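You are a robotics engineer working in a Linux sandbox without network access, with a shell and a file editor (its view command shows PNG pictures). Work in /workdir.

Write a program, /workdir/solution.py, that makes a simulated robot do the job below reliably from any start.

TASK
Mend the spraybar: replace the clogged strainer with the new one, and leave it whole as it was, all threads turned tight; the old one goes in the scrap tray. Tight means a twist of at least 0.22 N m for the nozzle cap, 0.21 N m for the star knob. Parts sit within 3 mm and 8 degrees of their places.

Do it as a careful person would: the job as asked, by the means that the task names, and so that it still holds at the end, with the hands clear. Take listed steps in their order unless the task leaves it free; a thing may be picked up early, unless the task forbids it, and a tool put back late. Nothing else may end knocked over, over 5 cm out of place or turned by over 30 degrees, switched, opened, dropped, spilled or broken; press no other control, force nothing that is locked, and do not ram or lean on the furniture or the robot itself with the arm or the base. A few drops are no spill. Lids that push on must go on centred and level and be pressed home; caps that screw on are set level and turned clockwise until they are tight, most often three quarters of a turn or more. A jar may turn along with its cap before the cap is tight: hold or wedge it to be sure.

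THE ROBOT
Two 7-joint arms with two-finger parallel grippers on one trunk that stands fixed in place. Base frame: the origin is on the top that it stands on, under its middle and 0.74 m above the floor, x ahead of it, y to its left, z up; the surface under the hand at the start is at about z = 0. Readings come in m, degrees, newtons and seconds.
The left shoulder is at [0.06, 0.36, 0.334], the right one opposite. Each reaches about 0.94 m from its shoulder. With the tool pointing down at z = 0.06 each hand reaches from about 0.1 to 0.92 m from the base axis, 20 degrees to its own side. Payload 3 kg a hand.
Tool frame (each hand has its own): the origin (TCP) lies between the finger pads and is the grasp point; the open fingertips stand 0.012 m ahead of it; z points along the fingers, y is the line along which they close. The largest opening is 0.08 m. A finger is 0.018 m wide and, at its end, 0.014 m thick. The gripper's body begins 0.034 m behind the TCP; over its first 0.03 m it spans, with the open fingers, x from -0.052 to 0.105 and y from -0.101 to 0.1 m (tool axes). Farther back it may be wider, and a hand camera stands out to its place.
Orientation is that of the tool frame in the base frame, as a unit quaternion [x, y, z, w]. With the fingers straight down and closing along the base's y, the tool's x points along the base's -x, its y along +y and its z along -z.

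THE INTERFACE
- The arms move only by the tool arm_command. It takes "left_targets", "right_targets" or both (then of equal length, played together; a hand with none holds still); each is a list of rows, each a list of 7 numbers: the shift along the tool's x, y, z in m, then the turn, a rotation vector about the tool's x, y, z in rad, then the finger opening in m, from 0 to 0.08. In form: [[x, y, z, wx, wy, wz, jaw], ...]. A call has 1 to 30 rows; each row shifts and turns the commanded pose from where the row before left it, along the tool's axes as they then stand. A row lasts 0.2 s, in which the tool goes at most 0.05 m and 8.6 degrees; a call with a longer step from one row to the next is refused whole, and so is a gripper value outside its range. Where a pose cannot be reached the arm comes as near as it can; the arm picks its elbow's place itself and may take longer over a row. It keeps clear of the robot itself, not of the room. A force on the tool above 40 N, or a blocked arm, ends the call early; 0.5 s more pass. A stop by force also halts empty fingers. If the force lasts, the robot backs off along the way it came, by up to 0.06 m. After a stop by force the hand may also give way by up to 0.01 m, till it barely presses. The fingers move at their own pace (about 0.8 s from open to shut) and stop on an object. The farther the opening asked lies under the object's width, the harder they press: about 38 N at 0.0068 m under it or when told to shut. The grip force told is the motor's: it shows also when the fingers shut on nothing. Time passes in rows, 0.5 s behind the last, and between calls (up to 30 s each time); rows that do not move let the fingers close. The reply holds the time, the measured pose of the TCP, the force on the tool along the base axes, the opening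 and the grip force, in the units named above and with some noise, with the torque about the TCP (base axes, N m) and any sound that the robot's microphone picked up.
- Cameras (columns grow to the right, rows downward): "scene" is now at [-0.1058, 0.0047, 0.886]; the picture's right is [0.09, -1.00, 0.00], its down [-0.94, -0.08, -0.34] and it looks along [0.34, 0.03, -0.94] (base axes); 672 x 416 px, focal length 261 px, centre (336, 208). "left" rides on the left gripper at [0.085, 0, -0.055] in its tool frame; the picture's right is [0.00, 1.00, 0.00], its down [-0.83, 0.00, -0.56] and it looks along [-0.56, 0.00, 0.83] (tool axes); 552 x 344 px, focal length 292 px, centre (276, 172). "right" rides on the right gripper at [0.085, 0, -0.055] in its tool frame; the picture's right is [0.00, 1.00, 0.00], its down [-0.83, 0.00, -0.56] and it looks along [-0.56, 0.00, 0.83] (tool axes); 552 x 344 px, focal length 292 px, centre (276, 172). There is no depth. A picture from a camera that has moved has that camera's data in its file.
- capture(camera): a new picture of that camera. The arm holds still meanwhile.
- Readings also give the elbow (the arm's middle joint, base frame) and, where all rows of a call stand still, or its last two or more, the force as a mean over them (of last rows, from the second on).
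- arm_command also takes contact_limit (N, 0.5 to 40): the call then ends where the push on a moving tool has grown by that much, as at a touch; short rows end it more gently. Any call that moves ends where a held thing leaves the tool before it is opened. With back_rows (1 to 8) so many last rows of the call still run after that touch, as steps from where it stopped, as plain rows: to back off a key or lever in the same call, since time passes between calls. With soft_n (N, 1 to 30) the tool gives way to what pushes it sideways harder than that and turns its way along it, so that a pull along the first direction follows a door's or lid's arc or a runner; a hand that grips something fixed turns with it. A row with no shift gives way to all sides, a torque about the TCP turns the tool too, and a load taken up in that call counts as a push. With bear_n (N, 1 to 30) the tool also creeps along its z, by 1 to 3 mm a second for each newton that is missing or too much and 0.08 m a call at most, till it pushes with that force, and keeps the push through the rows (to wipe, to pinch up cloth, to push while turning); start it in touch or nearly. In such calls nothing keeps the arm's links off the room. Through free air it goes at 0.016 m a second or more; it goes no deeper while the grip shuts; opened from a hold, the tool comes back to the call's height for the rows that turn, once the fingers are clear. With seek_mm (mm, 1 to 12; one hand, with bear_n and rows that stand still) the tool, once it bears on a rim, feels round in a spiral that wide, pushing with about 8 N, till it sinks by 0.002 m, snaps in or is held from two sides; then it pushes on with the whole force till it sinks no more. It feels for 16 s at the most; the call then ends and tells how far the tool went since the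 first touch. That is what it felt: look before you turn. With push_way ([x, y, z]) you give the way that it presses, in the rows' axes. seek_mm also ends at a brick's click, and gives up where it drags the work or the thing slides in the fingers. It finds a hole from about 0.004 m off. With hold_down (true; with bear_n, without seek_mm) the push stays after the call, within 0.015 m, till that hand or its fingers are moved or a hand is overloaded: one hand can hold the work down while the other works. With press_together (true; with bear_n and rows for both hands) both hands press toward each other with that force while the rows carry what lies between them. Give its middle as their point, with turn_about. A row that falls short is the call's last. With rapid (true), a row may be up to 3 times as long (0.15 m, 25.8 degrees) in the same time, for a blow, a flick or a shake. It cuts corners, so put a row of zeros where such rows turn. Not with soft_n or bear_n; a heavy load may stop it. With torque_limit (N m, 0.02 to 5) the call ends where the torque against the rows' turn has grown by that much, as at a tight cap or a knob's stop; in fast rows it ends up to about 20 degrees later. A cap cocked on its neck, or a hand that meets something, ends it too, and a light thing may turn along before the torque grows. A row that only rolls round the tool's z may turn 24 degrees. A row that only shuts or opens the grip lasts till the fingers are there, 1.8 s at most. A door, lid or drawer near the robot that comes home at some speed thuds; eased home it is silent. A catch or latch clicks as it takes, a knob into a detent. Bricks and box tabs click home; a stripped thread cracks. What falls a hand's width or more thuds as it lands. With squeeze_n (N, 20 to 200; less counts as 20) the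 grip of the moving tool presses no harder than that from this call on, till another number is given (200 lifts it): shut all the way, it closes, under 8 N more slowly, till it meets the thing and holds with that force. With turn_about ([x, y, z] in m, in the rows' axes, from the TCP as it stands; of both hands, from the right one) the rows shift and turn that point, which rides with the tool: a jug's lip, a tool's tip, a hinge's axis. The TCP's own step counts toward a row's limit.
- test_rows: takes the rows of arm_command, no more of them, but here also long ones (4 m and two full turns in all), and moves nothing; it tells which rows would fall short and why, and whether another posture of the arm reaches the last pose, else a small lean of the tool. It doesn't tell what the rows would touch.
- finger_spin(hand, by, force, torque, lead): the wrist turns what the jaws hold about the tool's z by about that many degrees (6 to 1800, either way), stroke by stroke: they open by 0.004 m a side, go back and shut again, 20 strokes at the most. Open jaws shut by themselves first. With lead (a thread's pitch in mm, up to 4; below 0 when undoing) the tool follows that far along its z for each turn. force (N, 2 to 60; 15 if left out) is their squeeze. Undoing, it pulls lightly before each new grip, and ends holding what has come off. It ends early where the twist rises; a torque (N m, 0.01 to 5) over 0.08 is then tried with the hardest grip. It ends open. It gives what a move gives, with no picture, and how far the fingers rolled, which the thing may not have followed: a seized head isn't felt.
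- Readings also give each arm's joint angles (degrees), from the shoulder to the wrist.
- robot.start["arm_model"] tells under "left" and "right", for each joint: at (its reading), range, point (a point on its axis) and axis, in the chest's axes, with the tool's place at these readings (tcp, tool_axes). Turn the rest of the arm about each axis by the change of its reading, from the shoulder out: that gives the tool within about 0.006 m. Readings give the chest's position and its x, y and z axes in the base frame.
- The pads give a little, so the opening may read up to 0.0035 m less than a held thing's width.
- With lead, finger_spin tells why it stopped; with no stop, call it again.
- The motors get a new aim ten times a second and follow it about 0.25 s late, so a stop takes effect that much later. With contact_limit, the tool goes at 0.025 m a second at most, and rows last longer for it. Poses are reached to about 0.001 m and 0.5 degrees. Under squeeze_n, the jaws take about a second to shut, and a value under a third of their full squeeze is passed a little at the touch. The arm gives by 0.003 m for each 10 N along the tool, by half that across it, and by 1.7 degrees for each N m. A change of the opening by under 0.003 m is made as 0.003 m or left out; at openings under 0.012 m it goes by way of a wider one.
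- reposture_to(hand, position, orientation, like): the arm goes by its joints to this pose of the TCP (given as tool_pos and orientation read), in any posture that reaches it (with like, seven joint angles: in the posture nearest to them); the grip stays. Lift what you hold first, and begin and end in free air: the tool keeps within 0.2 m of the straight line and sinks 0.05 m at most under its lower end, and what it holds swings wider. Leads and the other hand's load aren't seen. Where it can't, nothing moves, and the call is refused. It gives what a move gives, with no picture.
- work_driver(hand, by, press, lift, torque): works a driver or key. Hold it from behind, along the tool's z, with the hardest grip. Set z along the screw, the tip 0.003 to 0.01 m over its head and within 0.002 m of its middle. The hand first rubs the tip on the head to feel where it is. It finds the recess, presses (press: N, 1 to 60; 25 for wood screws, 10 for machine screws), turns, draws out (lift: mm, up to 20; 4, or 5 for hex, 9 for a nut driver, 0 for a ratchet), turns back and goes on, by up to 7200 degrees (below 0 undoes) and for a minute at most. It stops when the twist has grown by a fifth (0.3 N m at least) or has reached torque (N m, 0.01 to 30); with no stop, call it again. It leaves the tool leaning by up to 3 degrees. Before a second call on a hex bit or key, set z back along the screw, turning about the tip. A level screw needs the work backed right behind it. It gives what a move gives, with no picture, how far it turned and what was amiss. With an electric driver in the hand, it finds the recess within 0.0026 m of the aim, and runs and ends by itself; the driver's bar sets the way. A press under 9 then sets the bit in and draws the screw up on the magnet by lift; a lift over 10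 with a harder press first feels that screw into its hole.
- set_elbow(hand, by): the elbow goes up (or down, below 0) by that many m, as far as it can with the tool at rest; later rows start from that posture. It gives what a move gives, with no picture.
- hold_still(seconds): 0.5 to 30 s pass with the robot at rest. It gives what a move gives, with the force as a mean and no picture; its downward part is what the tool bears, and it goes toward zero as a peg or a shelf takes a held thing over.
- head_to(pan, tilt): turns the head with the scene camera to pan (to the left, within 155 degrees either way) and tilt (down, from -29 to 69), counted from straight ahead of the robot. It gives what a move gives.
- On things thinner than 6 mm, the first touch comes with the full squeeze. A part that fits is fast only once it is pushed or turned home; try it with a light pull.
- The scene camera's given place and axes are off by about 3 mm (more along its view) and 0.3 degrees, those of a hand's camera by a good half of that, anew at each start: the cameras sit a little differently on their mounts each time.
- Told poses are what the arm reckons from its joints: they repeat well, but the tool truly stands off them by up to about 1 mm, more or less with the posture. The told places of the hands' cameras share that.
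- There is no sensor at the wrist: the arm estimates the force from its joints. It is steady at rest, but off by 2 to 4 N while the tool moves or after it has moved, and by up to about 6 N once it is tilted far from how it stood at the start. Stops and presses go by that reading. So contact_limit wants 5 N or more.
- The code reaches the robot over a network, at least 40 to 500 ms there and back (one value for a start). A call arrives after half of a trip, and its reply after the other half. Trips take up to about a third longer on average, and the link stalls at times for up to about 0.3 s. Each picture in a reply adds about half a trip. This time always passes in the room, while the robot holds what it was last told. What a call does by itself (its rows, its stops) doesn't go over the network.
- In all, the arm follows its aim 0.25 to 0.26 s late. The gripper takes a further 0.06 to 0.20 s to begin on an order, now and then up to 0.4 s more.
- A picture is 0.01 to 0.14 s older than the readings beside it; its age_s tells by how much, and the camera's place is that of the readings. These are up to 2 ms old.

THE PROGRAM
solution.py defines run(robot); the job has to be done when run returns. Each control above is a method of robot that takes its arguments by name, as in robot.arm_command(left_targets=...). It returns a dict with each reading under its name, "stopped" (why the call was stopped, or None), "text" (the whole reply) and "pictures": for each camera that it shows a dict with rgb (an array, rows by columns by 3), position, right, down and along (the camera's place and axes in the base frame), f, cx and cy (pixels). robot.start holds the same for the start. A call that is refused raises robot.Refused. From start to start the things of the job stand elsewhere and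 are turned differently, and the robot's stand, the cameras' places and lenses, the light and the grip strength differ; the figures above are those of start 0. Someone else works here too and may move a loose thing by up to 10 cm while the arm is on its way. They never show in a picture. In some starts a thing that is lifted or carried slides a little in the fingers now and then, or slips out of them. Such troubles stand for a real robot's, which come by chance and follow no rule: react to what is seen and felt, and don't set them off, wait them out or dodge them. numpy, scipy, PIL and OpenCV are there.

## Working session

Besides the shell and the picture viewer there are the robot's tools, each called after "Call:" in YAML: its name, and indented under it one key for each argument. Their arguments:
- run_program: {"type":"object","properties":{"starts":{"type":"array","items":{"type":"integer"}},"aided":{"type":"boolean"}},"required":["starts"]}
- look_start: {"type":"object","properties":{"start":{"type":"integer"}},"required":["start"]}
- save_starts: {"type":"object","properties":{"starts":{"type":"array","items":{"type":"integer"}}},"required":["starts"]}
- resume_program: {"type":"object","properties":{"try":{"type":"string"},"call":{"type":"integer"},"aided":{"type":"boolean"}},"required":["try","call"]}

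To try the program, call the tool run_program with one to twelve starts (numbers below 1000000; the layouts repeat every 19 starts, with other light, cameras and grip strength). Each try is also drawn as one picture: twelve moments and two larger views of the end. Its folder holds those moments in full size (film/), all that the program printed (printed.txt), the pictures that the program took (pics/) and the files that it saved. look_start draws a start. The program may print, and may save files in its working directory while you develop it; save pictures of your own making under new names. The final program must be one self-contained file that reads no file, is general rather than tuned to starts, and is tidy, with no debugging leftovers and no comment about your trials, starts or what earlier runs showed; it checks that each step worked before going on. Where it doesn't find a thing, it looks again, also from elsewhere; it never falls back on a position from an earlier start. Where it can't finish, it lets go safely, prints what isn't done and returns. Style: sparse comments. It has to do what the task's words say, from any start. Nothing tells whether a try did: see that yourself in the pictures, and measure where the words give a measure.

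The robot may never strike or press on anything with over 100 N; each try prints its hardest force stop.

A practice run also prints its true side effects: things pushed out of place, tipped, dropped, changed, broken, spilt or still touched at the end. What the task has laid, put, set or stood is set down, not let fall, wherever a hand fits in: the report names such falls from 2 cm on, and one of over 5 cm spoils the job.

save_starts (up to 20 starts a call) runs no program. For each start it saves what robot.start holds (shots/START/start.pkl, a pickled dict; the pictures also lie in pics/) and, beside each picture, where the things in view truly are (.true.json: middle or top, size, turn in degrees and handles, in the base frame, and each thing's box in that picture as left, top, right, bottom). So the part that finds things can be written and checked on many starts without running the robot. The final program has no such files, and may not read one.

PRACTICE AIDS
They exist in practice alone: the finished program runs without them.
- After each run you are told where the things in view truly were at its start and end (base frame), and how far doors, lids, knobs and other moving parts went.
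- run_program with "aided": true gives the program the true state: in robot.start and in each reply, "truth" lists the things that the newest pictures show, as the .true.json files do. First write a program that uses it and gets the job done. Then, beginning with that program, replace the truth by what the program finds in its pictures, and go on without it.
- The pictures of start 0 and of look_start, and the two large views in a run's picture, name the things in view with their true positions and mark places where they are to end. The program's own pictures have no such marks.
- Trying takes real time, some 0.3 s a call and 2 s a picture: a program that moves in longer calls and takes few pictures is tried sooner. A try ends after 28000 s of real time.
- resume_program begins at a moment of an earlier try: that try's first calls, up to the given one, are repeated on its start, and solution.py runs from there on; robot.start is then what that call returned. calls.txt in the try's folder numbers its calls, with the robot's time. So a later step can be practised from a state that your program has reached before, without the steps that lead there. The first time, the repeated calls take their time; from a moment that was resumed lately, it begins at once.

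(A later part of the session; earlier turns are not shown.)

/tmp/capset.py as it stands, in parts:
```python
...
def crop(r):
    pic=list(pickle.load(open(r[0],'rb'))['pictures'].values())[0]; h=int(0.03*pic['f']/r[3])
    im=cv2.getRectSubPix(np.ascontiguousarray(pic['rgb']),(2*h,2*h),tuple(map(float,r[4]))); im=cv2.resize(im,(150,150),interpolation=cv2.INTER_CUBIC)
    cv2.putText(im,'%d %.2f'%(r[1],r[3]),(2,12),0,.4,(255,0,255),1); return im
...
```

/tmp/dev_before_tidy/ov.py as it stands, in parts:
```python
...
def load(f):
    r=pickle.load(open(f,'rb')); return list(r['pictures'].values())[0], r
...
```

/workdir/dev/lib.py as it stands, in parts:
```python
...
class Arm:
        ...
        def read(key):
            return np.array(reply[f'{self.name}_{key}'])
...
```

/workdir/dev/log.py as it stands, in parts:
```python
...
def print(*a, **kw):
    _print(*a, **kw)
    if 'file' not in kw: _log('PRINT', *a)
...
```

Call:
run_program:
  starts: [270,271,272,273,274,275,276,277,278,279,280,281]

```text
start 270: the program ran to its end; ended at 1443 s after 447 calls; force stops 0; side effects: none; picture: runs/057_start270/film.png
truly, at the start (base frame, m): new strainer middle [0.21, 0.078, 0.017], turned 91.0 degrees; brass tip middle [0.31, 0.145, 0.09], turned -90.0 degrees; brass tip middle [0.31, 0.055, 0.09], turned -90.0 degrees; brass tip middle [0.31, -0.035, 0.09], turned -90.0 degrees; nozzle guard middle [0.31, 0.1, 0.089], turned -90.0 degrees; star knob middle [0.31, 0.288, 0.105], turned -90.0 degrees; star knob middle [0.31, -0.088, 0.105], turned -90.0 degrees; scrap tray top [0.31, -0.235, 0.004], turned -90.0 degrees; leaflet middle [0.635, 0.126, 0.133], turned -71.0 degrees; strainer block middle [0.3, 0.39, 0.015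], turned -90.0 degrees; scrap tray middle [0.31, -0.235, 0.014], turned -90.0 degrees
truly, at the end (base frame, m): brass tip middle [0.31, 0.145, 0.09], turned -38.0 degrees; brass tip middle [0.31, 0.055, 0.09], turned -90.0 degrees; brass tip middle [0.31, -0.035, 0.09], turned -90.0 degrees; nozzle guard middle [0.31, 0.099, 0.089], turned -90.0 degrees; nozzle cap middle [0.31, -0.035, 0.075], turned -90.0 degrees; star knob middle [0.31, 0.288, 0.105], turned -144.0 degrees; star knob middle [0.31, -0.088, 0.105], turned -38.0 degrees; clogged strainer middle [0.336, -0.236, 0.021], turned -120.0 degrees; scrap tray top [0.31, -0.235, 0.004], turned -90.0 degrees; leaflet middle [0.635, 0.126, 0.133], turned -71.0 degrees; strainer block middle [0.3, 0.39, 0.015], turned -90.0 degrees

start 271: the program ran to its end; ended at 1967 s after 630 calls; force stops 0; side effects: none; picture: runs/057_start271/film.png
truly, at the start (base frame, m): brass tip middle [0.21, 0.185, 0.09], turned -90.0 degrees; new strainer middle [0.183, 0.314, 0.017], turned 159.0 degrees; brass tip middle [0.21, 0.095, 0.09], turned -90.0 degrees; brass tip middle [0.21, 0.005, 0.09], turned -90.0 degrees; brass tip middle [0.21, -0.085, 0.09], turned -90.0 degrees; nozzle guard middle [0.21, 0.05, 0.089], turned -90.0 degrees; nozzle cap middle [0.21, 0.185, 0.075], turned -90.0 degrees; nozzle cap middle [0.21, 0.095, 0.075], turned -90.0 degrees; nozzle cap middle [0.21, 0.005, 0.075], turned -90.0 degrees; nozzle cap middle [0.21, -0.085, 0.075], turned -90.0 degrees; star knob middle [0.21, 0.238, 0.105], turned -90.0 degrees; star knob middle [0.21, -0.138, 0.105], turned -90.0 degrees; penetrating oil can middle [0.64, -0.5, 0.099], turned -96.0 degrees; leaflet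 middle [0.454, 0.132, 0.133], turned -99.0 degrees; thread tape box middle [0.64, 0.57, 0.045], turned -86.0 degrees
truly, at the end (base frame, m): brass tip middle [0.21, 0.185, 0.09], turned -90.0 degrees; brass tip middle [0.21, 0.095, 0.09], turned -122.0 degrees; brass tip middle [0.21, 0.005, 0.09], turned -90.0 degrees; brass tip middle [0.21, -0.085, 0.09], turned -90.0 degrees; nozzle guard middle [0.21, 0.05, 0.089], turned -90.0 degrees; nozzle cap middle [0.21, 0.185, 0.075], turned -90.0 degrees; nozzle cap middle [0.21, 0.095, 0.075], turned 59.0 degrees; nozzle cap middle [0.21, 0.005, 0.075], turned -90.0 degrees; nozzle cap middle [0.21, -0.085, 0.075], turned -90.0 degrees; star knob middle [0.21, 0.238, 0.105], turned 43.0 degrees; star knob middle [0.21, -0.138, 0.105], turned -145.0 degrees; clogged strainer middle [0.233, -0.273, 0.021], turned -151.0 degrees; scrap tray top [0.21, -0.285, 0.004], turned -90.0 degrees; leaflet middle [0.454, 0.132, 0.133], turned -99.0 degrees; strainer block middle [0.196, 0.373, 0.015], turned -70.0 degrees
the tip slipped out
the tip slipped out

start 272: the program ran to its end; ended at 1382 s after 440 calls; force stops 0; side effects: none; picture: runs/057_start272/film.png
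truly, at the start (base frame, m): new strainer middle [0.245, 0.282, 0.017], turned -50.0 degrees; nozzle guard middle [0.31, 0.1, 0.089], turned -90.0 degrees; star knob middle [0.31, 0.288, 0.105], turned -90.0 degrees; star knob middle [0.31, -0.088, 0.105], turned -90.0 degrees; scrap tray top [0.31, -0.235, 0.004], turned -90.0 degrees; leaflet middle [0.502, 0.078, 0.133], turned -85.0 degrees; strainer block middle [0.3, 0.39, 0.015], turned -90.0 degrees; thread tape box middle [0.74, 0.62, 0.045], turned -86.0 degrees; scrap tray middle [0.31, -0.235, 0.014], turned -90.0 degrees
truly, at the end (base frame, m): brass tip middle [0.31, -0.035, 0.09], turned -90.0 degrees; nozzle guard middle [0.31, 0.098, 0.089], turned -90.0 degrees; nozzle cap middle [0.31, -0.035, 0.075], turned -90.0 degrees; star knob middle [0.31, 0.288, 0.105], turned 9.0 degrees; star knob middle [0.31, -0.088, 0.105], turned -124.0 degrees; clogged strainer middle [0.334, -0.235, 0.021], turned -121.0 degrees; scrap tray top [0.31, -0.235, 0.004], turned -90.0 degrees; leaflet middle [0.502, 0.078, 0.133], turned -85.0 degrees; strainer block middle [0.3, 0.39, 0.015], turned -90.0 degrees

start 273: the program ran to its end; ended at 1394 s after 415 calls; force stops 0; side effects: none; picture: runs/057_start273/film.png
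truly, at the start (base frame, m): new strainer middle [0.333, 0.275, 0.017], turned -50.0 degrees; nozzle guard middle [0.26, 0.1, 0.089], turned -90.0 degrees; nozzle cap middle [0.26, 0.235, 0.075], turned -90.0 degrees; nozzle cap middle [0.26, 0.145, 0.075], turned -90.0 degrees; nozzle cap middle [0.26, 0.055, 0.075], turned -90.0 degrees; nozzle cap middle [0.26, -0.035, 0.075], turned -90.0 degrees; star knob middle [0.26, 0.288, 0.105], turned -90.0 degrees; star knob middle [0.26, -0.088, 0.105], turned -90.0 degrees; leaflet middle [0.583, 0.174, 0.133], turned -102.0 degrees; strainer block middle [0.25, 0.39, 0.015], turned -90.0 degrees; thread tape box middle [0.69, 0.62, 0.045], turned -86.0 degrees
truly, at the end (base frame, m): brass tip middle [0.26, -0.035, 0.09], turned -90.0 degrees; nozzle guard middle [0.26, 0.099, 0.089], turned -90.0 degrees; nozzle cap middle [0.26, 0.235, 0.075], turned -90.0 degrees; nozzle cap middle [0.26, 0.145, 0.075], turned 173.0 degrees; nozzle cap middle [0.26, 0.055, 0.075], turned -90.0 degrees; nozzle cap middle [0.26, -0.035, 0.075], turned -90.0 degrees; star knob middle [0.26, 0.288, 0.105], turned 108.0 degrees; star knob middle [0.26, -0.088, 0.105], turned -48.0 degrees; clogged strainer middle [0.257, -0.233, 0.021], turned -105.0 degrees; scrap tray top [0.26, -0.235, 0.004], turned -90.0 degrees; leaflet middle [0.583, 0.174, 0.133], turned -102.0 degrees; strainer block middle [0.25, 0.39, 0.015], turned -90.0 degrees

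start 274: the program ran to its end; ended at 1417 s after 448 calls; force stops 0; side effects: none; picture: runs/057_start274/film.png
truly, at the start (base frame, m): new strainer middle [0.371, 0.382, 0.017], turned 5.0 degrees; brass tip middle [0.31, 0.195, 0.09], turned -90.0 degrees; brass tip middle [0.31, 0.105, 0.09], turned -90.0 degrees; nozzle guard middle [0.31, 0.15, 0.089], turned -90.0 degrees; nozzle cap middle [0.31, 0.015, 0.075], turned -90.0 degrees; star knob middle [0.31, 0.338, 0.105], turned -90.0 degrees; star knob middle [0.31, -0.038, 0.105], turned -90.0 degrees; scrap tray top [0.31, -0.185, 0.004], turned -90.0 degrees; strainer block middle [0.3, 0.44, 0.015], turned -90.0 degrees; leaflet middle [0.591, 0.129, 0.133], turned -77.0 degrees; scrap tray middle [0.31, -0.185, 0.014], turned -90.0 degrees
truly, at the end (base frame, m): brass tip middle [0.31, 0.195, 0.09], turned -60.0 degrees; brass tip middle [0.31, 0.105, 0.09], turned -90.0 degrees; brass tip middle [0.31, 0.015, 0.09], turned -90.0 degrees; nozzle guard middle [0.31, 0.151, 0.089], turned -90.0 degrees; nozzle cap middle [0.31, 0.015, 0.075], turned -90.0 degrees; star knob middle [0.31, 0.338, 0.105], turned 60.0 degrees; star knob middle [0.31, -0.038, 0.105], turned 19.0 degrees; clogged strainer middle [0.336, -0.173, 0.021], turned 150.0 degrees; scrap tray top [0.31, -0.185, 0.004], turned -90.0 degrees; leaflet middle [0.591, 0.129, 0.133], turned -77.0 degrees; strainer block middle [0.3, 0.44, 0.015], turned -90.0 degrees

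start 275: the program ran to its end; ended at 1708 s after 532 calls; force stops 0; side effects: none; picture: runs/057_start275/film.png
truly, at the start (base frame, m): brass tip middle [0.26, 0.235, 0.09], turned -90.0 degrees; new strainer middle [0.317, 0.233, 0.017], turned 122.0 degrees; brass tip middle [0.26, 0.145, 0.09], turned -90.0 degrees; brass tip middle [0.26, 0.055, 0.09], turned -90.0 degrees; brass tip middle [0.26, -0.035, 0.09], turned -90.0 degrees; nozzle guard middle [0.26, 0.1, 0.089], turned -90.0 degrees; nozzle cap middle [0.26, 0.235, 0.075], turned -90.0 degrees; nozzle cap middle [0.26, 0.145, 0.075], turned -90.0 degrees; nozzle cap middle [0.26, 0.055, 0.075], turned -90.0 degrees; nozzle cap middle [0.26, -0.035, 0.075], turned -90.0 degrees; star knob middle [0.26, 0.288, 0.105], turned -90.0 degrees; star knob middle [0.26, -0.088, 0.105], turned -90.0 degrees; scrap tray top [0.26, -0.235, 0.004], turned -90.0 degrees; leaflet middle [0.566, 0.099, 0.133], turned -107.0 degrees; strainer block middle [0.25, 0.39, 0.015], turned -90.0 degrees; penetrating oil can middle [0.69, -0.45, 0.099], turned -96.0 degrees
truly, at the end (base frame, m): brass tip middle [0.26, 0.235, 0.09], turned -90.0 degrees; brass tip middle [0.261, 0.145, 0.09], turned -45.0 degrees; brass tip middle [0.26, 0.055, 0.09], turned -90.0 degrees; brass tip middle [0.26, -0.035, 0.09], turned -90.0 degrees; nozzle guard middle [0.26, 0.1, 0.089], turned -90.0 degrees; nozzle cap middle [0.26, 0.235, 0.075], turned -90.0 degrees; nozzle cap middle [0.26, 0.145, 0.075], turned 23.0 degrees; nozzle cap middle [0.26, 0.055, 0.075], turned -90.0 degrees; nozzle cap middle [0.26, -0.035, 0.075], turned -90.0 degrees; star knob middle [0.26, 0.288, 0.105],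 turned -5.0 degrees; star knob middle [0.26, -0.088, 0.105], turned -76.0 degrees; clogged strainer middle [0.26, -0.235, 0.021], turned -105.0 degrees; scrap tray top [0.26, -0.235, 0.004], turned -90.0 degrees; leaflet middle [0.566, 0.099, 0.133], turned -107.0 degrees; strainer block middle [0.25, 0.39, 0.015], turned -90.0 degrees
the tip slipped out
the guard slipped out

start 276: the program ran to its end; ended at 1443 s after 427 calls; force stops 0; side effects: none; picture: runs/057_start276/film.png
truly, at the start (base frame, m): new strainer middle [0.223, 0.265, 0.017], turned 150.0 degrees; brass tip middle [0.26, -0.035, 0.09], turned -90.0 degrees; nozzle guard middle [0.26, 0.1, 0.089], turned -90.0 degrees; nozzle cap middle [0.26, 0.235, 0.075], turned -90.0 degrees; nozzle cap middle [0.26, 0.145, 0.075], turned -90.0 degrees; nozzle cap middle [0.26, 0.055, 0.075], turned -90.0 degrees; nozzle cap middle [0.26, -0.035, 0.075], turned -90.0 degrees; star knob middle [0.26, 0.288, 0.105], turned -90.0 degrees; star knob middle [0.26, -0.088, 0.105], turned -90.0 degrees; scrap tray top [0.26, -0.235, 0.004], turned -90.0 degrees; leaflet middle [0.573, 0.161, 0.133], turned -107.0 degrees; thread tape box middle [0.69, 0.62, 0.045], turned -86.0 degrees; strainer block middle [0.25, 0.39, 0.015], turned -90.0 degrees
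truly, at the end (base frame, m): brass tip middle [0.26, -0.035, 0.09], turned -90.0 degrees; nozzle guard middle [0.26, 0.1, 0.089], turned -90.0 degrees; nozzle cap middle [0.26, 0.235, 0.075], turned -90.0 degrees; nozzle cap middle [0.26, 0.145, 0.075], turned 73.0 degrees; nozzle cap middle [0.26, 0.055, 0.075], turned -90.0 degrees; nozzle cap middle [0.26, -0.035, 0.075], turned -90.0 degrees; star knob middle [0.26, 0.288, 0.105], turned -3.0 degrees; star knob middle [0.26, -0.088, 0.105], turned -101.0 degrees; clogged strainer middle [0.257, -0.237, 0.021], turned -106.0 degrees; scrap tray top [0.26, -0.235, 0.004], turned -90.0 degrees; leaflet middle [0.573, 0.161, 0.133], turned -107.0 degrees; strainer block middle [0.25, 0.39, 0.015], turned -90.0 degrees

start 277: the program ran to its end; ended at 1465 s after 445 calls; force stops 0; side effects: none; picture: runs/057_start277/film.png
truly, at the start (base frame, m): nozzle guard middle [0.26, 0.1, 0.089], turned -90.0 degrees; nozzle cap middle [0.26, 0.235, 0.075], turned -90.0 degrees; nozzle cap middle [0.26, 0.145, 0.075], turned -90.0 degrees; nozzle cap middle [0.26, 0.055, 0.075], turned -90.0 degrees; nozzle cap middle [0.26, -0.035, 0.075], turned -90.0 degrees; star knob middle [0.26, 0.288, 0.105], turned -90.0 degrees; star knob middle [0.26, -0.088, 0.105], turned -90.0 degrees; penetrating oil can middle [0.69, -0.45, 0.099], turned -96.0 degrees; thread tape box middle [0.69, 0.62, 0.045], turned -86.0 degrees; leaflet middle [0.439, 0.115, 0.133], turned -100.0 degrees; strainer block middle [0.174, 0.324, 0.015], turned -104.0 degrees
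truly, at the end (base frame, m): brass tip middle [0.26, 0.055, 0.09], turned -90.0 degrees; brass tip middle [0.26, -0.035, 0.09], turned -90.0 degrees; nozzle guard middle [0.26, 0.1, 0.089], turned -90.0 degrees; nozzle cap middle [0.26, 0.235, 0.075], turned -90.0 degrees; nozzle cap middle [0.26, 0.145, 0.075], turned 59.0 degrees; nozzle cap middle [0.26, 0.055, 0.075], turned -90.0 degrees; nozzle cap middle [0.26, -0.035, 0.075], turned -90.0 degrees; star knob middle [0.26, 0.288, 0.105], turned 123.0 degrees; star knob middle [0.26, -0.088, 0.105], turned -103.0 degrees; clogged strainer middle [0.257, -0.237, 0.021], turned -105.0 degrees; scrap tray top [0.26, -0.235, 0.004], turned -90.0 degrees; leaflet middle [0.439, 0.115, 0.133], turned -100.0 degrees; strainer block middle [0.174, 0.324, 0.015], turned -104.0 degrees

start 278: the program ran to its end; ended at 1679 s after 427 calls; force stops 0; side effects: none; picture: runs/057_start278/film.png
truly, at the start (base frame, m): brass tip middle [0.21, 0.185, 0.09], turned -90.0 degrees; new strainer middle [0.27, 0.108, 0.017], turned 20.0 degrees; brass tip middle [0.21, 0.095, 0.09], turned -90.0 degrees; brass tip middle [0.21, 0.005, 0.09], turned -90.0 degrees; brass tip middle [0.21, -0.085, 0.09], turned -90.0 degrees; nozzle guard middle [0.21, 0.05, 0.089], turned -90.0 degrees; nozzle cap middle [0.21, 0.185, 0.075], turned -90.0 degrees; nozzle cap middle [0.21, 0.095, 0.075], turned -90.0 degrees; nozzle cap middle [0.21, 0.005, 0.075], turned -90.0 degrees; nozzle cap middle [0.21, -0.085, 0.075], turned -90.0 degrees; star knob middle [0.21, 0.238, 0.105], turned -90.0 degrees; star knob middle [0.21, -0.138, 0.105], turned -90.0 degrees; scrap tray top [0.21, -0.285, 0.004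], turned -90.0 degrees; penetrating oil can middle [0.64, -0.5, 0.099], turned -96.0 degrees; leaflet middle [0.487, -0.018, 0.133], turned -75.0 degrees; scrap tray middle [0.21, -0.285, 0.014], turned -90.0 degrees
truly, at the end (base frame, m): brass tip middle [0.21, 0.185, 0.09], turned -90.0 degrees; brass tip middle [0.21, 0.096, 0.09], turned -31.0 degrees; brass tip middle [0.21, 0.005, 0.09], turned -90.0 degrees; brass tip middle [0.21, -0.085, 0.09], turned -90.0 degrees; nozzle guard middle [0.211, 0.05, 0.089], turned -90.0 degrees; nozzle cap middle [0.21, 0.185, 0.075], turned -90.0 degrees; nozzle cap middle [0.21, 0.095, 0.075], turned 142.0 degrees; nozzle cap middle [0.21, 0.005, 0.075], turned -90.0 degrees; nozzle cap middle [0.21, -0.085, 0.075], turned -90.0 degrees; star knob middle [0.21, 0.238, 0.105], turned 175.0 degrees; star knob middle [0.21, -0.138, 0.105], turned -79.0 degrees; clogged strainer middle [0.236, -0.285, 0.021], turned 180.0 degrees; scrap tray top [0.21, -0.285, 0.004], turned -90.0 degrees; leaflet middle [0.487, -0.018, 0.133], turned -75.0 degrees
the left knob slipped out

start 279: the program ran to its end; ended at 1377 s after 475 calls; force stops 0; side effects: none; picture: runs/057_start279/film.png
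truly, at the start (base frame, m): new strainer middle [0.35, 0.382, 0.017], turned 144.0 degrees; nozzle guard middle [0.31, 0.15, 0.089], turned -90.0 degrees; nozzle cap middle [0.31, 0.015, 0.075], turned -90.0 degrees; star knob middle [0.31, 0.338, 0.105], turned -90.0 degrees; star knob middle [0.31, -0.038, 0.105], turned -90.0 degrees; scrap tray top [0.31, -0.185, 0.004], turned -90.0 degrees; leaflet middle [0.612, 0.174, 0.133], turned -74.0 degrees; strainer block middle [0.3, 0.44, 0.015], turned -90.0 degrees; thread tape box middle [0.74, 0.67, 0.045], turned -86.0 degrees; scrap tray middle [0.31, -0.185, 0.014], turned -90.0 degrees
truly, at the end (base frame, m): brass tip middle [0.31, 0.015, 0.09], turned -90.0 degrees; nozzle guard middle [0.31, 0.149, 0.089], turned -90.0 degrees; nozzle cap middle [0.31, 0.015, 0.075], turned -90.0 degrees; star knob middle [0.31, 0.338, 0.105], turned 65.0 degrees; star knob middle [0.31, -0.038, 0.105], turned -41.0 degrees; clogged strainer middle [0.339, -0.187, 0.021], turned -90.0 degrees; scrap tray top [0.31, -0.185, 0.004], turned -90.0 degrees; leaflet middle [0.612, 0.174, 0.133], turned -74.0 degrees; strainer block middle [0.3, 0.44, 0.015], turned -90.0 degrees

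start 280: the program ran to its end; ended at 1625 s after 461 calls; force stops 0; side effects: none; picture: runs/057_start280/film.png
truly, at the start (base frame, m): brass tip middle [0.21, 0.135, 0.09], turned -90.0 degrees; brass tip middle [0.21, 0.045, 0.09], turned -90.0 degrees; brass tip middle [0.21, -0.045, 0.09], turned -90.0 degrees; brass tip middle [0.21, -0.135, 0.09], turned -90.0 degrees; nozzle guard middle [0.21, 0.0, 0.089], turned -90.0 degrees; star knob middle [0.21, 0.188, 0.105], turned -90.0 degrees; star knob middle [0.21, -0.188, 0.105], turned -90.0 degrees; penetrating oil can middle [0.64, -0.55, 0.099], turned -96.0 degrees; leaflet middle [0.525, 0.039, 0.133], turned -102.0 degrees; scrap tray middle [0.21, -0.335, 0.014], turned -90.0 degrees
truly, at the end (base frame, m): brass tip middle [0.21, 0.135, 0.09], turned -90.0 degrees; brass tip middle [0.21, 0.045, 0.09], turned -167.0 degrees; brass tip middle [0.21, -0.045, 0.09], turned -90.0 degrees; brass tip middle [0.21, -0.135, 0.09], turned -90.0 degrees; nozzle guard middle [0.21, -0.001, 0.089], turned -90.0 degrees; nozzle cap middle [0.21, -0.135, 0.075], turned -90.0 degrees; star knob middle [0.21, 0.188, 0.105], turned -175.0 degrees; star knob middle [0.21, -0.188, 0.105], turned -108.0 degrees; clogged strainer middle [0.237, -0.338, 0.021], turned 59.0 degrees; scrap tray top [0.21, -0.335, 0.004], turned -90.0 degrees; leaflet middle [0.525, 0.039, 0.133], turned -102.0 degrees

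start 281: the program ran to its end; ended at 1476 s after 517 calls; force stops 0; side effects: none; picture: runs/057_start281/film.png
truly, at the start (base frame, m): new strainer middle [0.403, 0.206, 0.017], turned 113.0 degrees; brass tip middle [0.31, 0.105, 0.09], turned -90.0 degrees; brass tip middle [0.31, 0.015, 0.09], turned -90.0 degrees; nozzle guard middle [0.31, 0.15, 0.089], turned -90.0 degrees; star knob middle [0.31, 0.338, 0.105], turned -90.0 degrees; star knob middle [0.31, -0.038, 0.105], turned -90.0 degrees; scrap tray top [0.31, -0.185, 0.004], turned -90.0 degrees; leaflet middle [0.662, 0.131, 0.133], turned -81.0 degrees; strainer block middle [0.3, 0.44, 0.015], turned -90.0 degrees
truly, at the end (base frame, m): brass tip middle [0.31, 0.105, 0.09], turned -90.0 degrees; brass tip middle [0.31, 0.015, 0.09], turned -90.0 degrees; nozzle guard middle [0.31, 0.151, 0.089], turned -90.0 degrees; nozzle cap middle [0.31, 0.015, 0.075], turned -90.0 degrees; star knob middle [0.31, 0.338, 0.105], turned 147.0 degrees; star knob middle [0.31, -0.038, 0.105], turned -146.0 degrees; clogged strainer middle [0.334, -0.173, 0.021], turned -121.0 degrees; scrap tray top [0.31, -0.185, 0.004], turned -90.0 degrees; leaflet middle [0.662, 0.131, 0.133], turned -81.0 degrees; strainer block middle [0.3, 0.44, 0.015], turned -90.0 degrees
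the left knob slipped out
the left knob slipped out
the right knob slipped out
```

```bash
cd /workdir; cmp solution.py /tmp/final_v2.py && cmp solution.py runs/057_start270/solution.py && echo same; ls runs/057_start270 runs/057_start270/film; ls runs/057_start270/pics | head -5; ls runs/057_start270/pics | wc -l; grep -n finger_spin runs/057_start270/calls.txt | cut -c1-260; for s in $(seq 270 281); do echo "$s: $(tr '\n' ';' < runs/057_start$s/printed.txt 2>/dev/null)"; done
```

```text
same
runs/057_start270:
calls.txt
film
film.png
pics
printed.txt
solution.py

runs/057_start270/film:
00_0s.png
01_18s.png
02_34s.png
03_186s.png
04_278s.png
05_439s.png
06_560s.png
07_702s.png
08_820s.png
09_1051s.png
10_1250s.png
11_1443s.png
000_left.json
000_left.png
000_right.json
000_right.png
000_scene.json
108
37:37 120.4 s finger_spin
42:42 186.2 s finger_spin
47:47 249.4 s finger_spin
92:92 373.3 s finger_spin
97:97 438.6 s finger_spin
102:102 501.5 s finger_spin
164:164 631.0 s finger_spin
169:169 652.4 s finger_spin
345:345 946.2 s finger_spin
350:350 997.3 s finger_spin
396:396 1118.9 s finger_spin
401:401 1187.6 s finger_spin
406:406 1226.4 s finger_spin
434:434 1330.7 s finger_spin
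439:439 1398.2 s finger_spin
442:442 1436.0 s finger_spin
270: 
271: the tip slipped out;the tip slipped out;
272: 
273: 
274: 
275: the tip slipped out;the guard slipped out;
276: 
277: 
278: the left knob slipped out;
279: 
280: 
281: the left knob slipped out;the left knob slipped out;the right knob slipped out;
```

View /workdir/runs/057_start271/film.png

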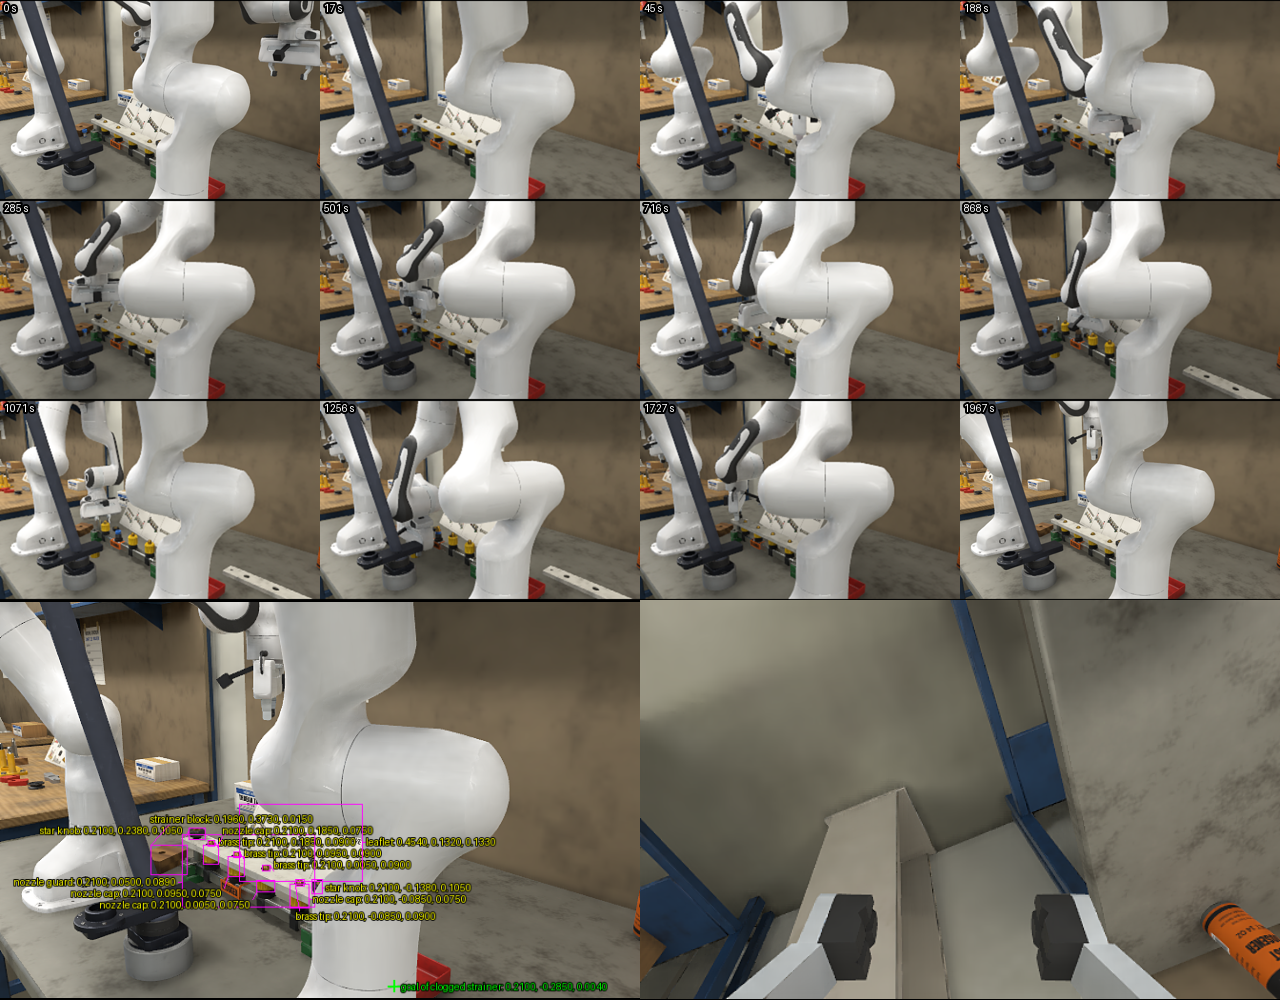

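```bash
cd /workdir; export OMP_NUM_THREADS=1; cat > /tmp/chk.py <<'EOF'
import glob, json, re, os, numpy as np
from PIL import Image, ImageDraw
rows = []
for s in range(270, 282):
    d = f'runs/057_start{s}'
    calls = [l.split() for l in open(d + '/calls.txt') if l[0].isdigit()]
    spins = [int(c[0]) for c in calls if c[-1] == 'finger_spin']
    caps = [int(c[0]) for c in calls if c[-1] == 'capture']
    pics = sorted(p for p in glob.glob(d + '/pics/*.json') if not os.path.basename(p).startswith('000'))
    print(s, len(caps), len(pics), spins, os.path.basename(pics[0]), os.path.basename(pics[-1]), caps[0], caps[-1])
print(open(pics[5]).read())
EOF
python /tmp/chk.py
```

```text
270 51 51 [37, 42, 47, 92, 97, 102, 164, 169, 345, 350, 396, 401, 406, 434, 439, 442] 007_right.json 478_left.json 6 444
271 75 75 [37, 42, 47, 92, 94, 96, 101, 106, 108, 170, 521, 566, 571, 576, 581, 586, 615, 620, 625] 007_right.json 664_left.json 6 627
272 52 52 [37, 40, 43, 88, 93, 98, 160, 302, 307, 390, 392, 397, 425, 430, 435] 007_right.json 470_left.json 6 437
273 47 47 [37, 42, 47, 89, 94, 99, 162, 311, 316, 362, 367, 372, 400, 405, 410] 007_right.json 444_left.json 6 412
274 50 50 [38, 43, 48, 95, 100, 105, 166, 307, 312, 358, 363, 368, 370, 433, 438, 443] 007_right.json 479_left.json 6 445
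275 61 61 [34, 39, 44, 89, 94, 99, 161, 166, 407, 412, 482, 487, 492, 517, 522, 527] 007_right.json 567_left.json 6 529
276 47 47 [38, 43, 48, 93, 95, 100, 160, 164, 332, 378, 382, 387, 412, 417, 422] 007_right.json 459_left.json 6 424
277 49 49 [38, 43, 45, 90, 92, 97, 159, 161, 346, 393, 398, 403, 431, 436, 440] 007_right.json 478_left.json 6 442
278 44 44 [38, 40, 45, 90, 95, 100, 105, 110, 115, 165, 170, 320, 367, 372, 374, 379, 384, 412, 417, 422] 007_right.json 459_left.json 6 424
279 54 54 [36, 41, 46, 93, 98, 103, 166, 171, 376, 422, 427, 432, 460, 465, 470] 007_right.json 505_left.json 6 472
280 49 49 [35, 40, 45, 90, 95, 100, 105, 110, 115, 177, 360, 407, 412, 417, 446, 451, 456] 007_right.json 491_left.json 6 458
281 58 58 [37, 39, 44, 88, 93, 98, 182, 320, 325, 393, 398, 400, 502, 507, 512] 007_right.json 547_left.json 6 514
{"position": [0.3848, -0.0789, 0.1931], "right": [-0.498, -0.8672, -0.0028], "down": [-0.7176, 0.4103, 0.5628], "along": [-0.4869, 0.2822, -0.8266], "f": 292.2, "cx": 276.0, "cy": 172.0, "age_s": 0.015}
```

```bash
cd /workdir; export OMP_NUM_THREADS=1; cat > /tmp/chk.py <<'EOF'
import glob, json, os, numpy as np, cv2
from PIL import Image, ImageDraw
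bars = {270:(.31,.1),271:(.21,.05),272:(.31,.1),273:(.26,.1),274:(.31,.15),275:(.26,.1),276:(.26,.1),277:(.26,.1),278:(.21,.05),279:(.31,.15),280:(.21,0),281:(.31,.15)}
W = 104; out = Image.new('RGB', (W * 15, W * 12))
for i, (s, (x, y)) in enumerate(bars.items()):
    d = f'runs/057_start{s}'; seat = np.array([x, y + .045, .083]); tiles = []
    for p in sorted(glob.glob(d + '/pics/*.json')):
        if os.path.basename(p).startswith('000'): continue
        c = json.load(open(p)); v = seat - c['position']; z = v @ c['along']
        if not 0.03 < z < 0.2: continue
        u, w = c['cx'] + c['f'] * (v @ c['right']) / z, c['cy'] + c['f'] * (v @ c['down']) / z
        if abs(u - 276) > 30 or not 30 < w < 320: continue
        r = c['f'] * .034 / z
        t = Image.open(p[:-4] + 'png').convert('RGB').crop((u - r, w - r, u + r, w + r)).resize((W, W))
        ImageDraw.Draw(t).text((2, 2), f'{s}:{os.path.basename(p)[:3]}', fill='red'); tiles.append(t)
    for k, t in enumerate(tiles[-15:]): out.paste(t, (k * W, i * W))
out.save('/tmp/a.png')
EOF
python /tmp/chk.py
```

```text
(no output)
```

View /tmp/a.png

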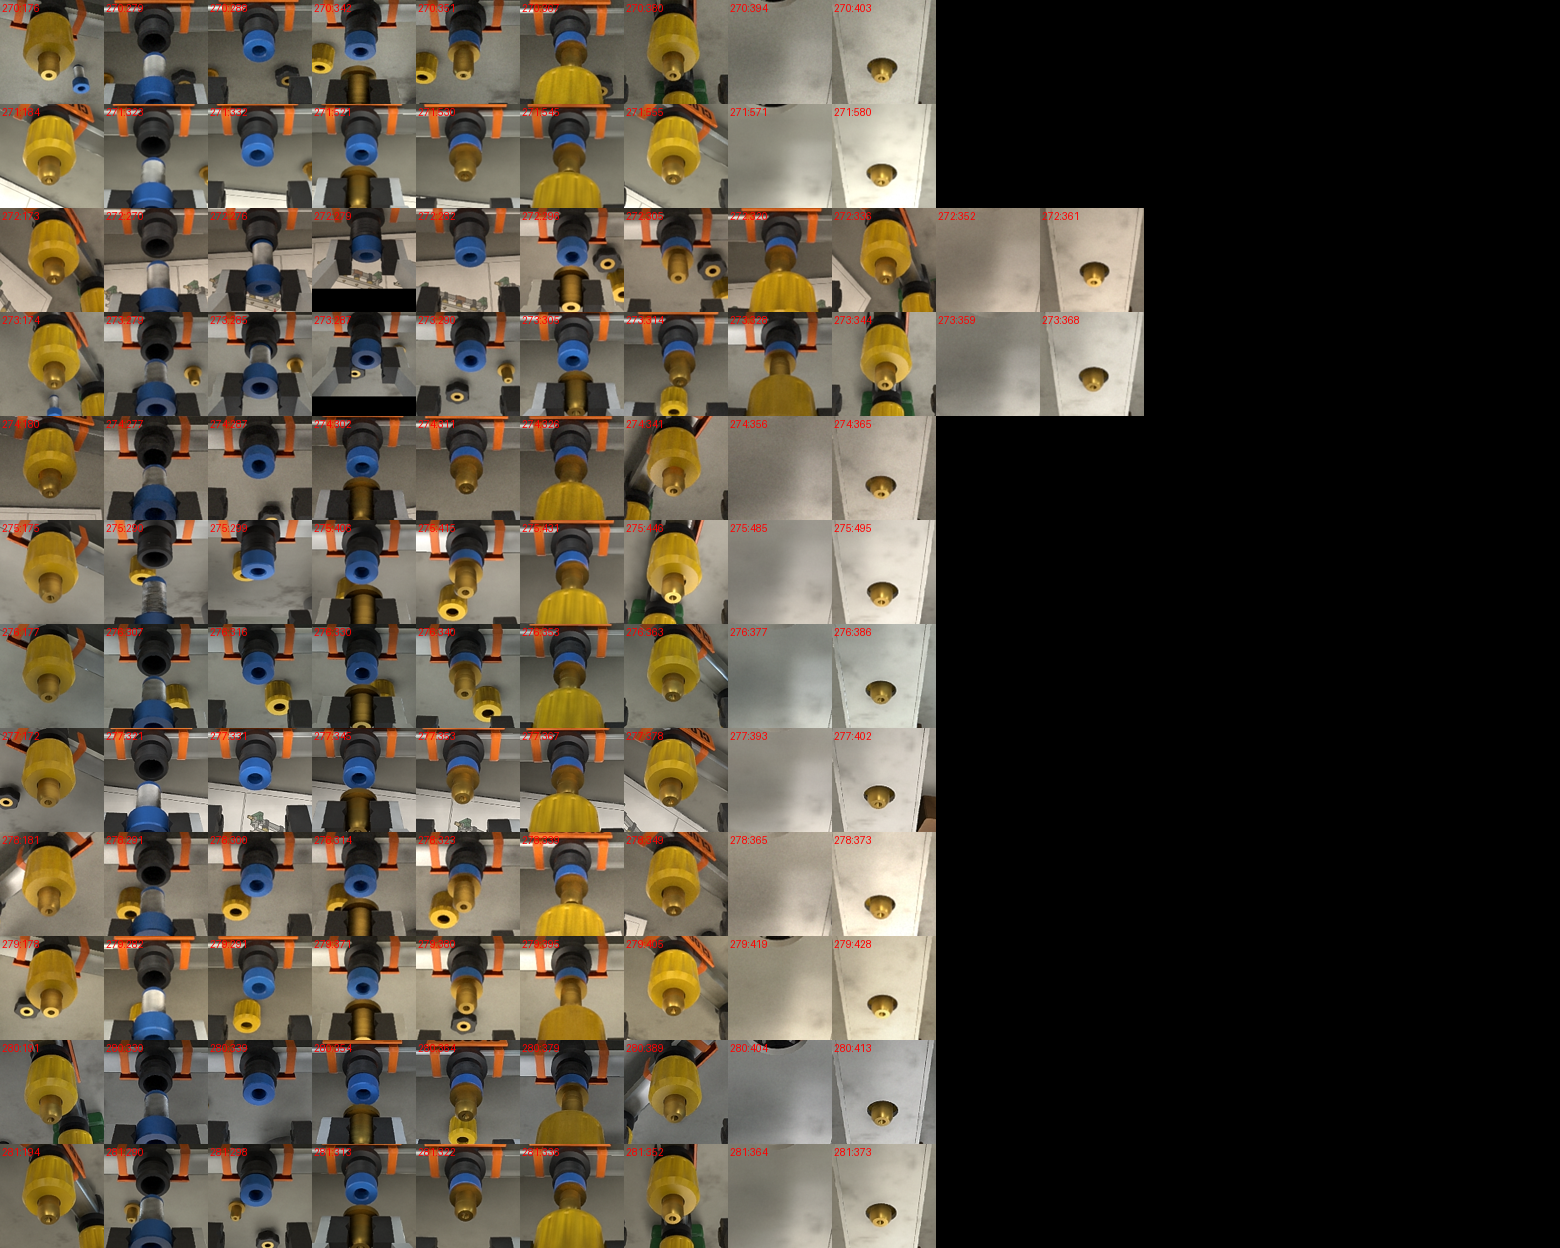

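```bash
cd /workdir; cmp solution.py runs/057_start281/solution.py && echo "delivered file = tested file"; grep -n "#" solution.py | cut -c1-140; ls runs | head -8; head -3 runs/057_start270/calls.txt; head -3 runs/056_start19/calls.txt; for d in runs/*; do [ -f $d/solution.py ] && ! grep -q "truth" $d/solution.py && echo "$d $(wc -l < $d/solution.py) lines: $(tail -1 $d/printed.txt 2>/dev/null | cut -c1-90)"; done | grep -v "057_"
```

```text
delivered file = tested file
133:# Hue range in degrees and least saturation, after balancing on the grey bench.
374:    length: float = 0.0   # of things that aren't round
375:    profile: tuple = ()   # (height, radius) of the circles that outline it
376:    patch: tuple = ()     # the same for its coloured portion, if that is not all of it
377:    rims: tuple = ()      # the same for the circles that show as edges
378:    faces: tuple = ()     # the same for those on its two ends
379:    rests: tuple = ((90, 13),)  # for each way to rest: its axis's slope, and from how far off it settles there
380:    width: float = 0.0    # between the jaws
381:    band: tuple = ()      # heights between which it has that width
382:    grip: float = 0.0     # height of the TCP in an upright grip
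383:    lowest: float = 0.0   # height that the fingers stay above
384:    seat: float = 0.0     # height of its foot over the bench when it is in place
385:    entry: float = 0.0    # how far above that it first meets the bar
386:    thread: float = 0.0   # how far above that its thread starts
387:    pitch: float = 0.0    # mm a turn
388:    slant: float = 2.0    # degrees that the tool may lean from its axis while it is put in place
389:    short: float = 0.004  # how far above its seat, or the start of its thread, it counts as entered
680:# By whether the guard lies upside down, with its holes at the bottom.
727:        gaps = [max(1.5, 6 / 2 ** level)] if level else [6, 14]  # the wide one tells a sheet from a shadow's line
781:# Points on the gripper's body, its connector, the camera with its strut, and the wrist, in the tool's frame.
792:# How far the forearm's side plate stands out toward the other arm, on its way to the wrist.
865:        # Behind the bar: stock at the back of the bench, the wall, and the shelf with its brackets.
1081:    # Moving about
1106:            # Held off its middle, a long part may droop.
1154:    # Looking
1249:        # One that lies much aslant is taken with a nearly level hand, which rights it.
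1320:    # Taking hold
1472:            # A standing part topples unless the fingertip bears on it all along the way of the move.
1561:    # Setting down
1712:    # Threads
1775:    # The job
002_start1
003_start4
004_start4
005_start4
006_start4
007_start4
008_start4
009_start4
1 1.6 s arm_command
2 2.6 s arm_command
3 6.1 s reposture_to
1 1.4 s arm_command
2 3.3 s arm_command
3 7.0 s reposture_to
runs/011_start0 231 lines: 
runs/011_start2 231 lines: 
runs/019_start4 323 lines: 
runs/020_start13 327 lines: 
runs/054_start258 1823 lines: 
runs/054_start259 1823 lines: 
runs/054_start260 1823 lines: 
runs/054_start261 1823 lines: 
runs/054_start262 1823 lines: 
runs/054_start263 1823 lines: 
runs/054_start264 1823 lines: 
runs/054_start265 1823 lines: 
runs/054_start266 1823 lines: the left knob slipped out
runs/054_start267 1823 lines: the cap slipped out
runs/054_start268 1823 lines: Stopped: could not grip the guard. Not done: fit the guard; fit the left knob; fit the rig
runs/054_start269 1823 lines: the cap slipped out
```

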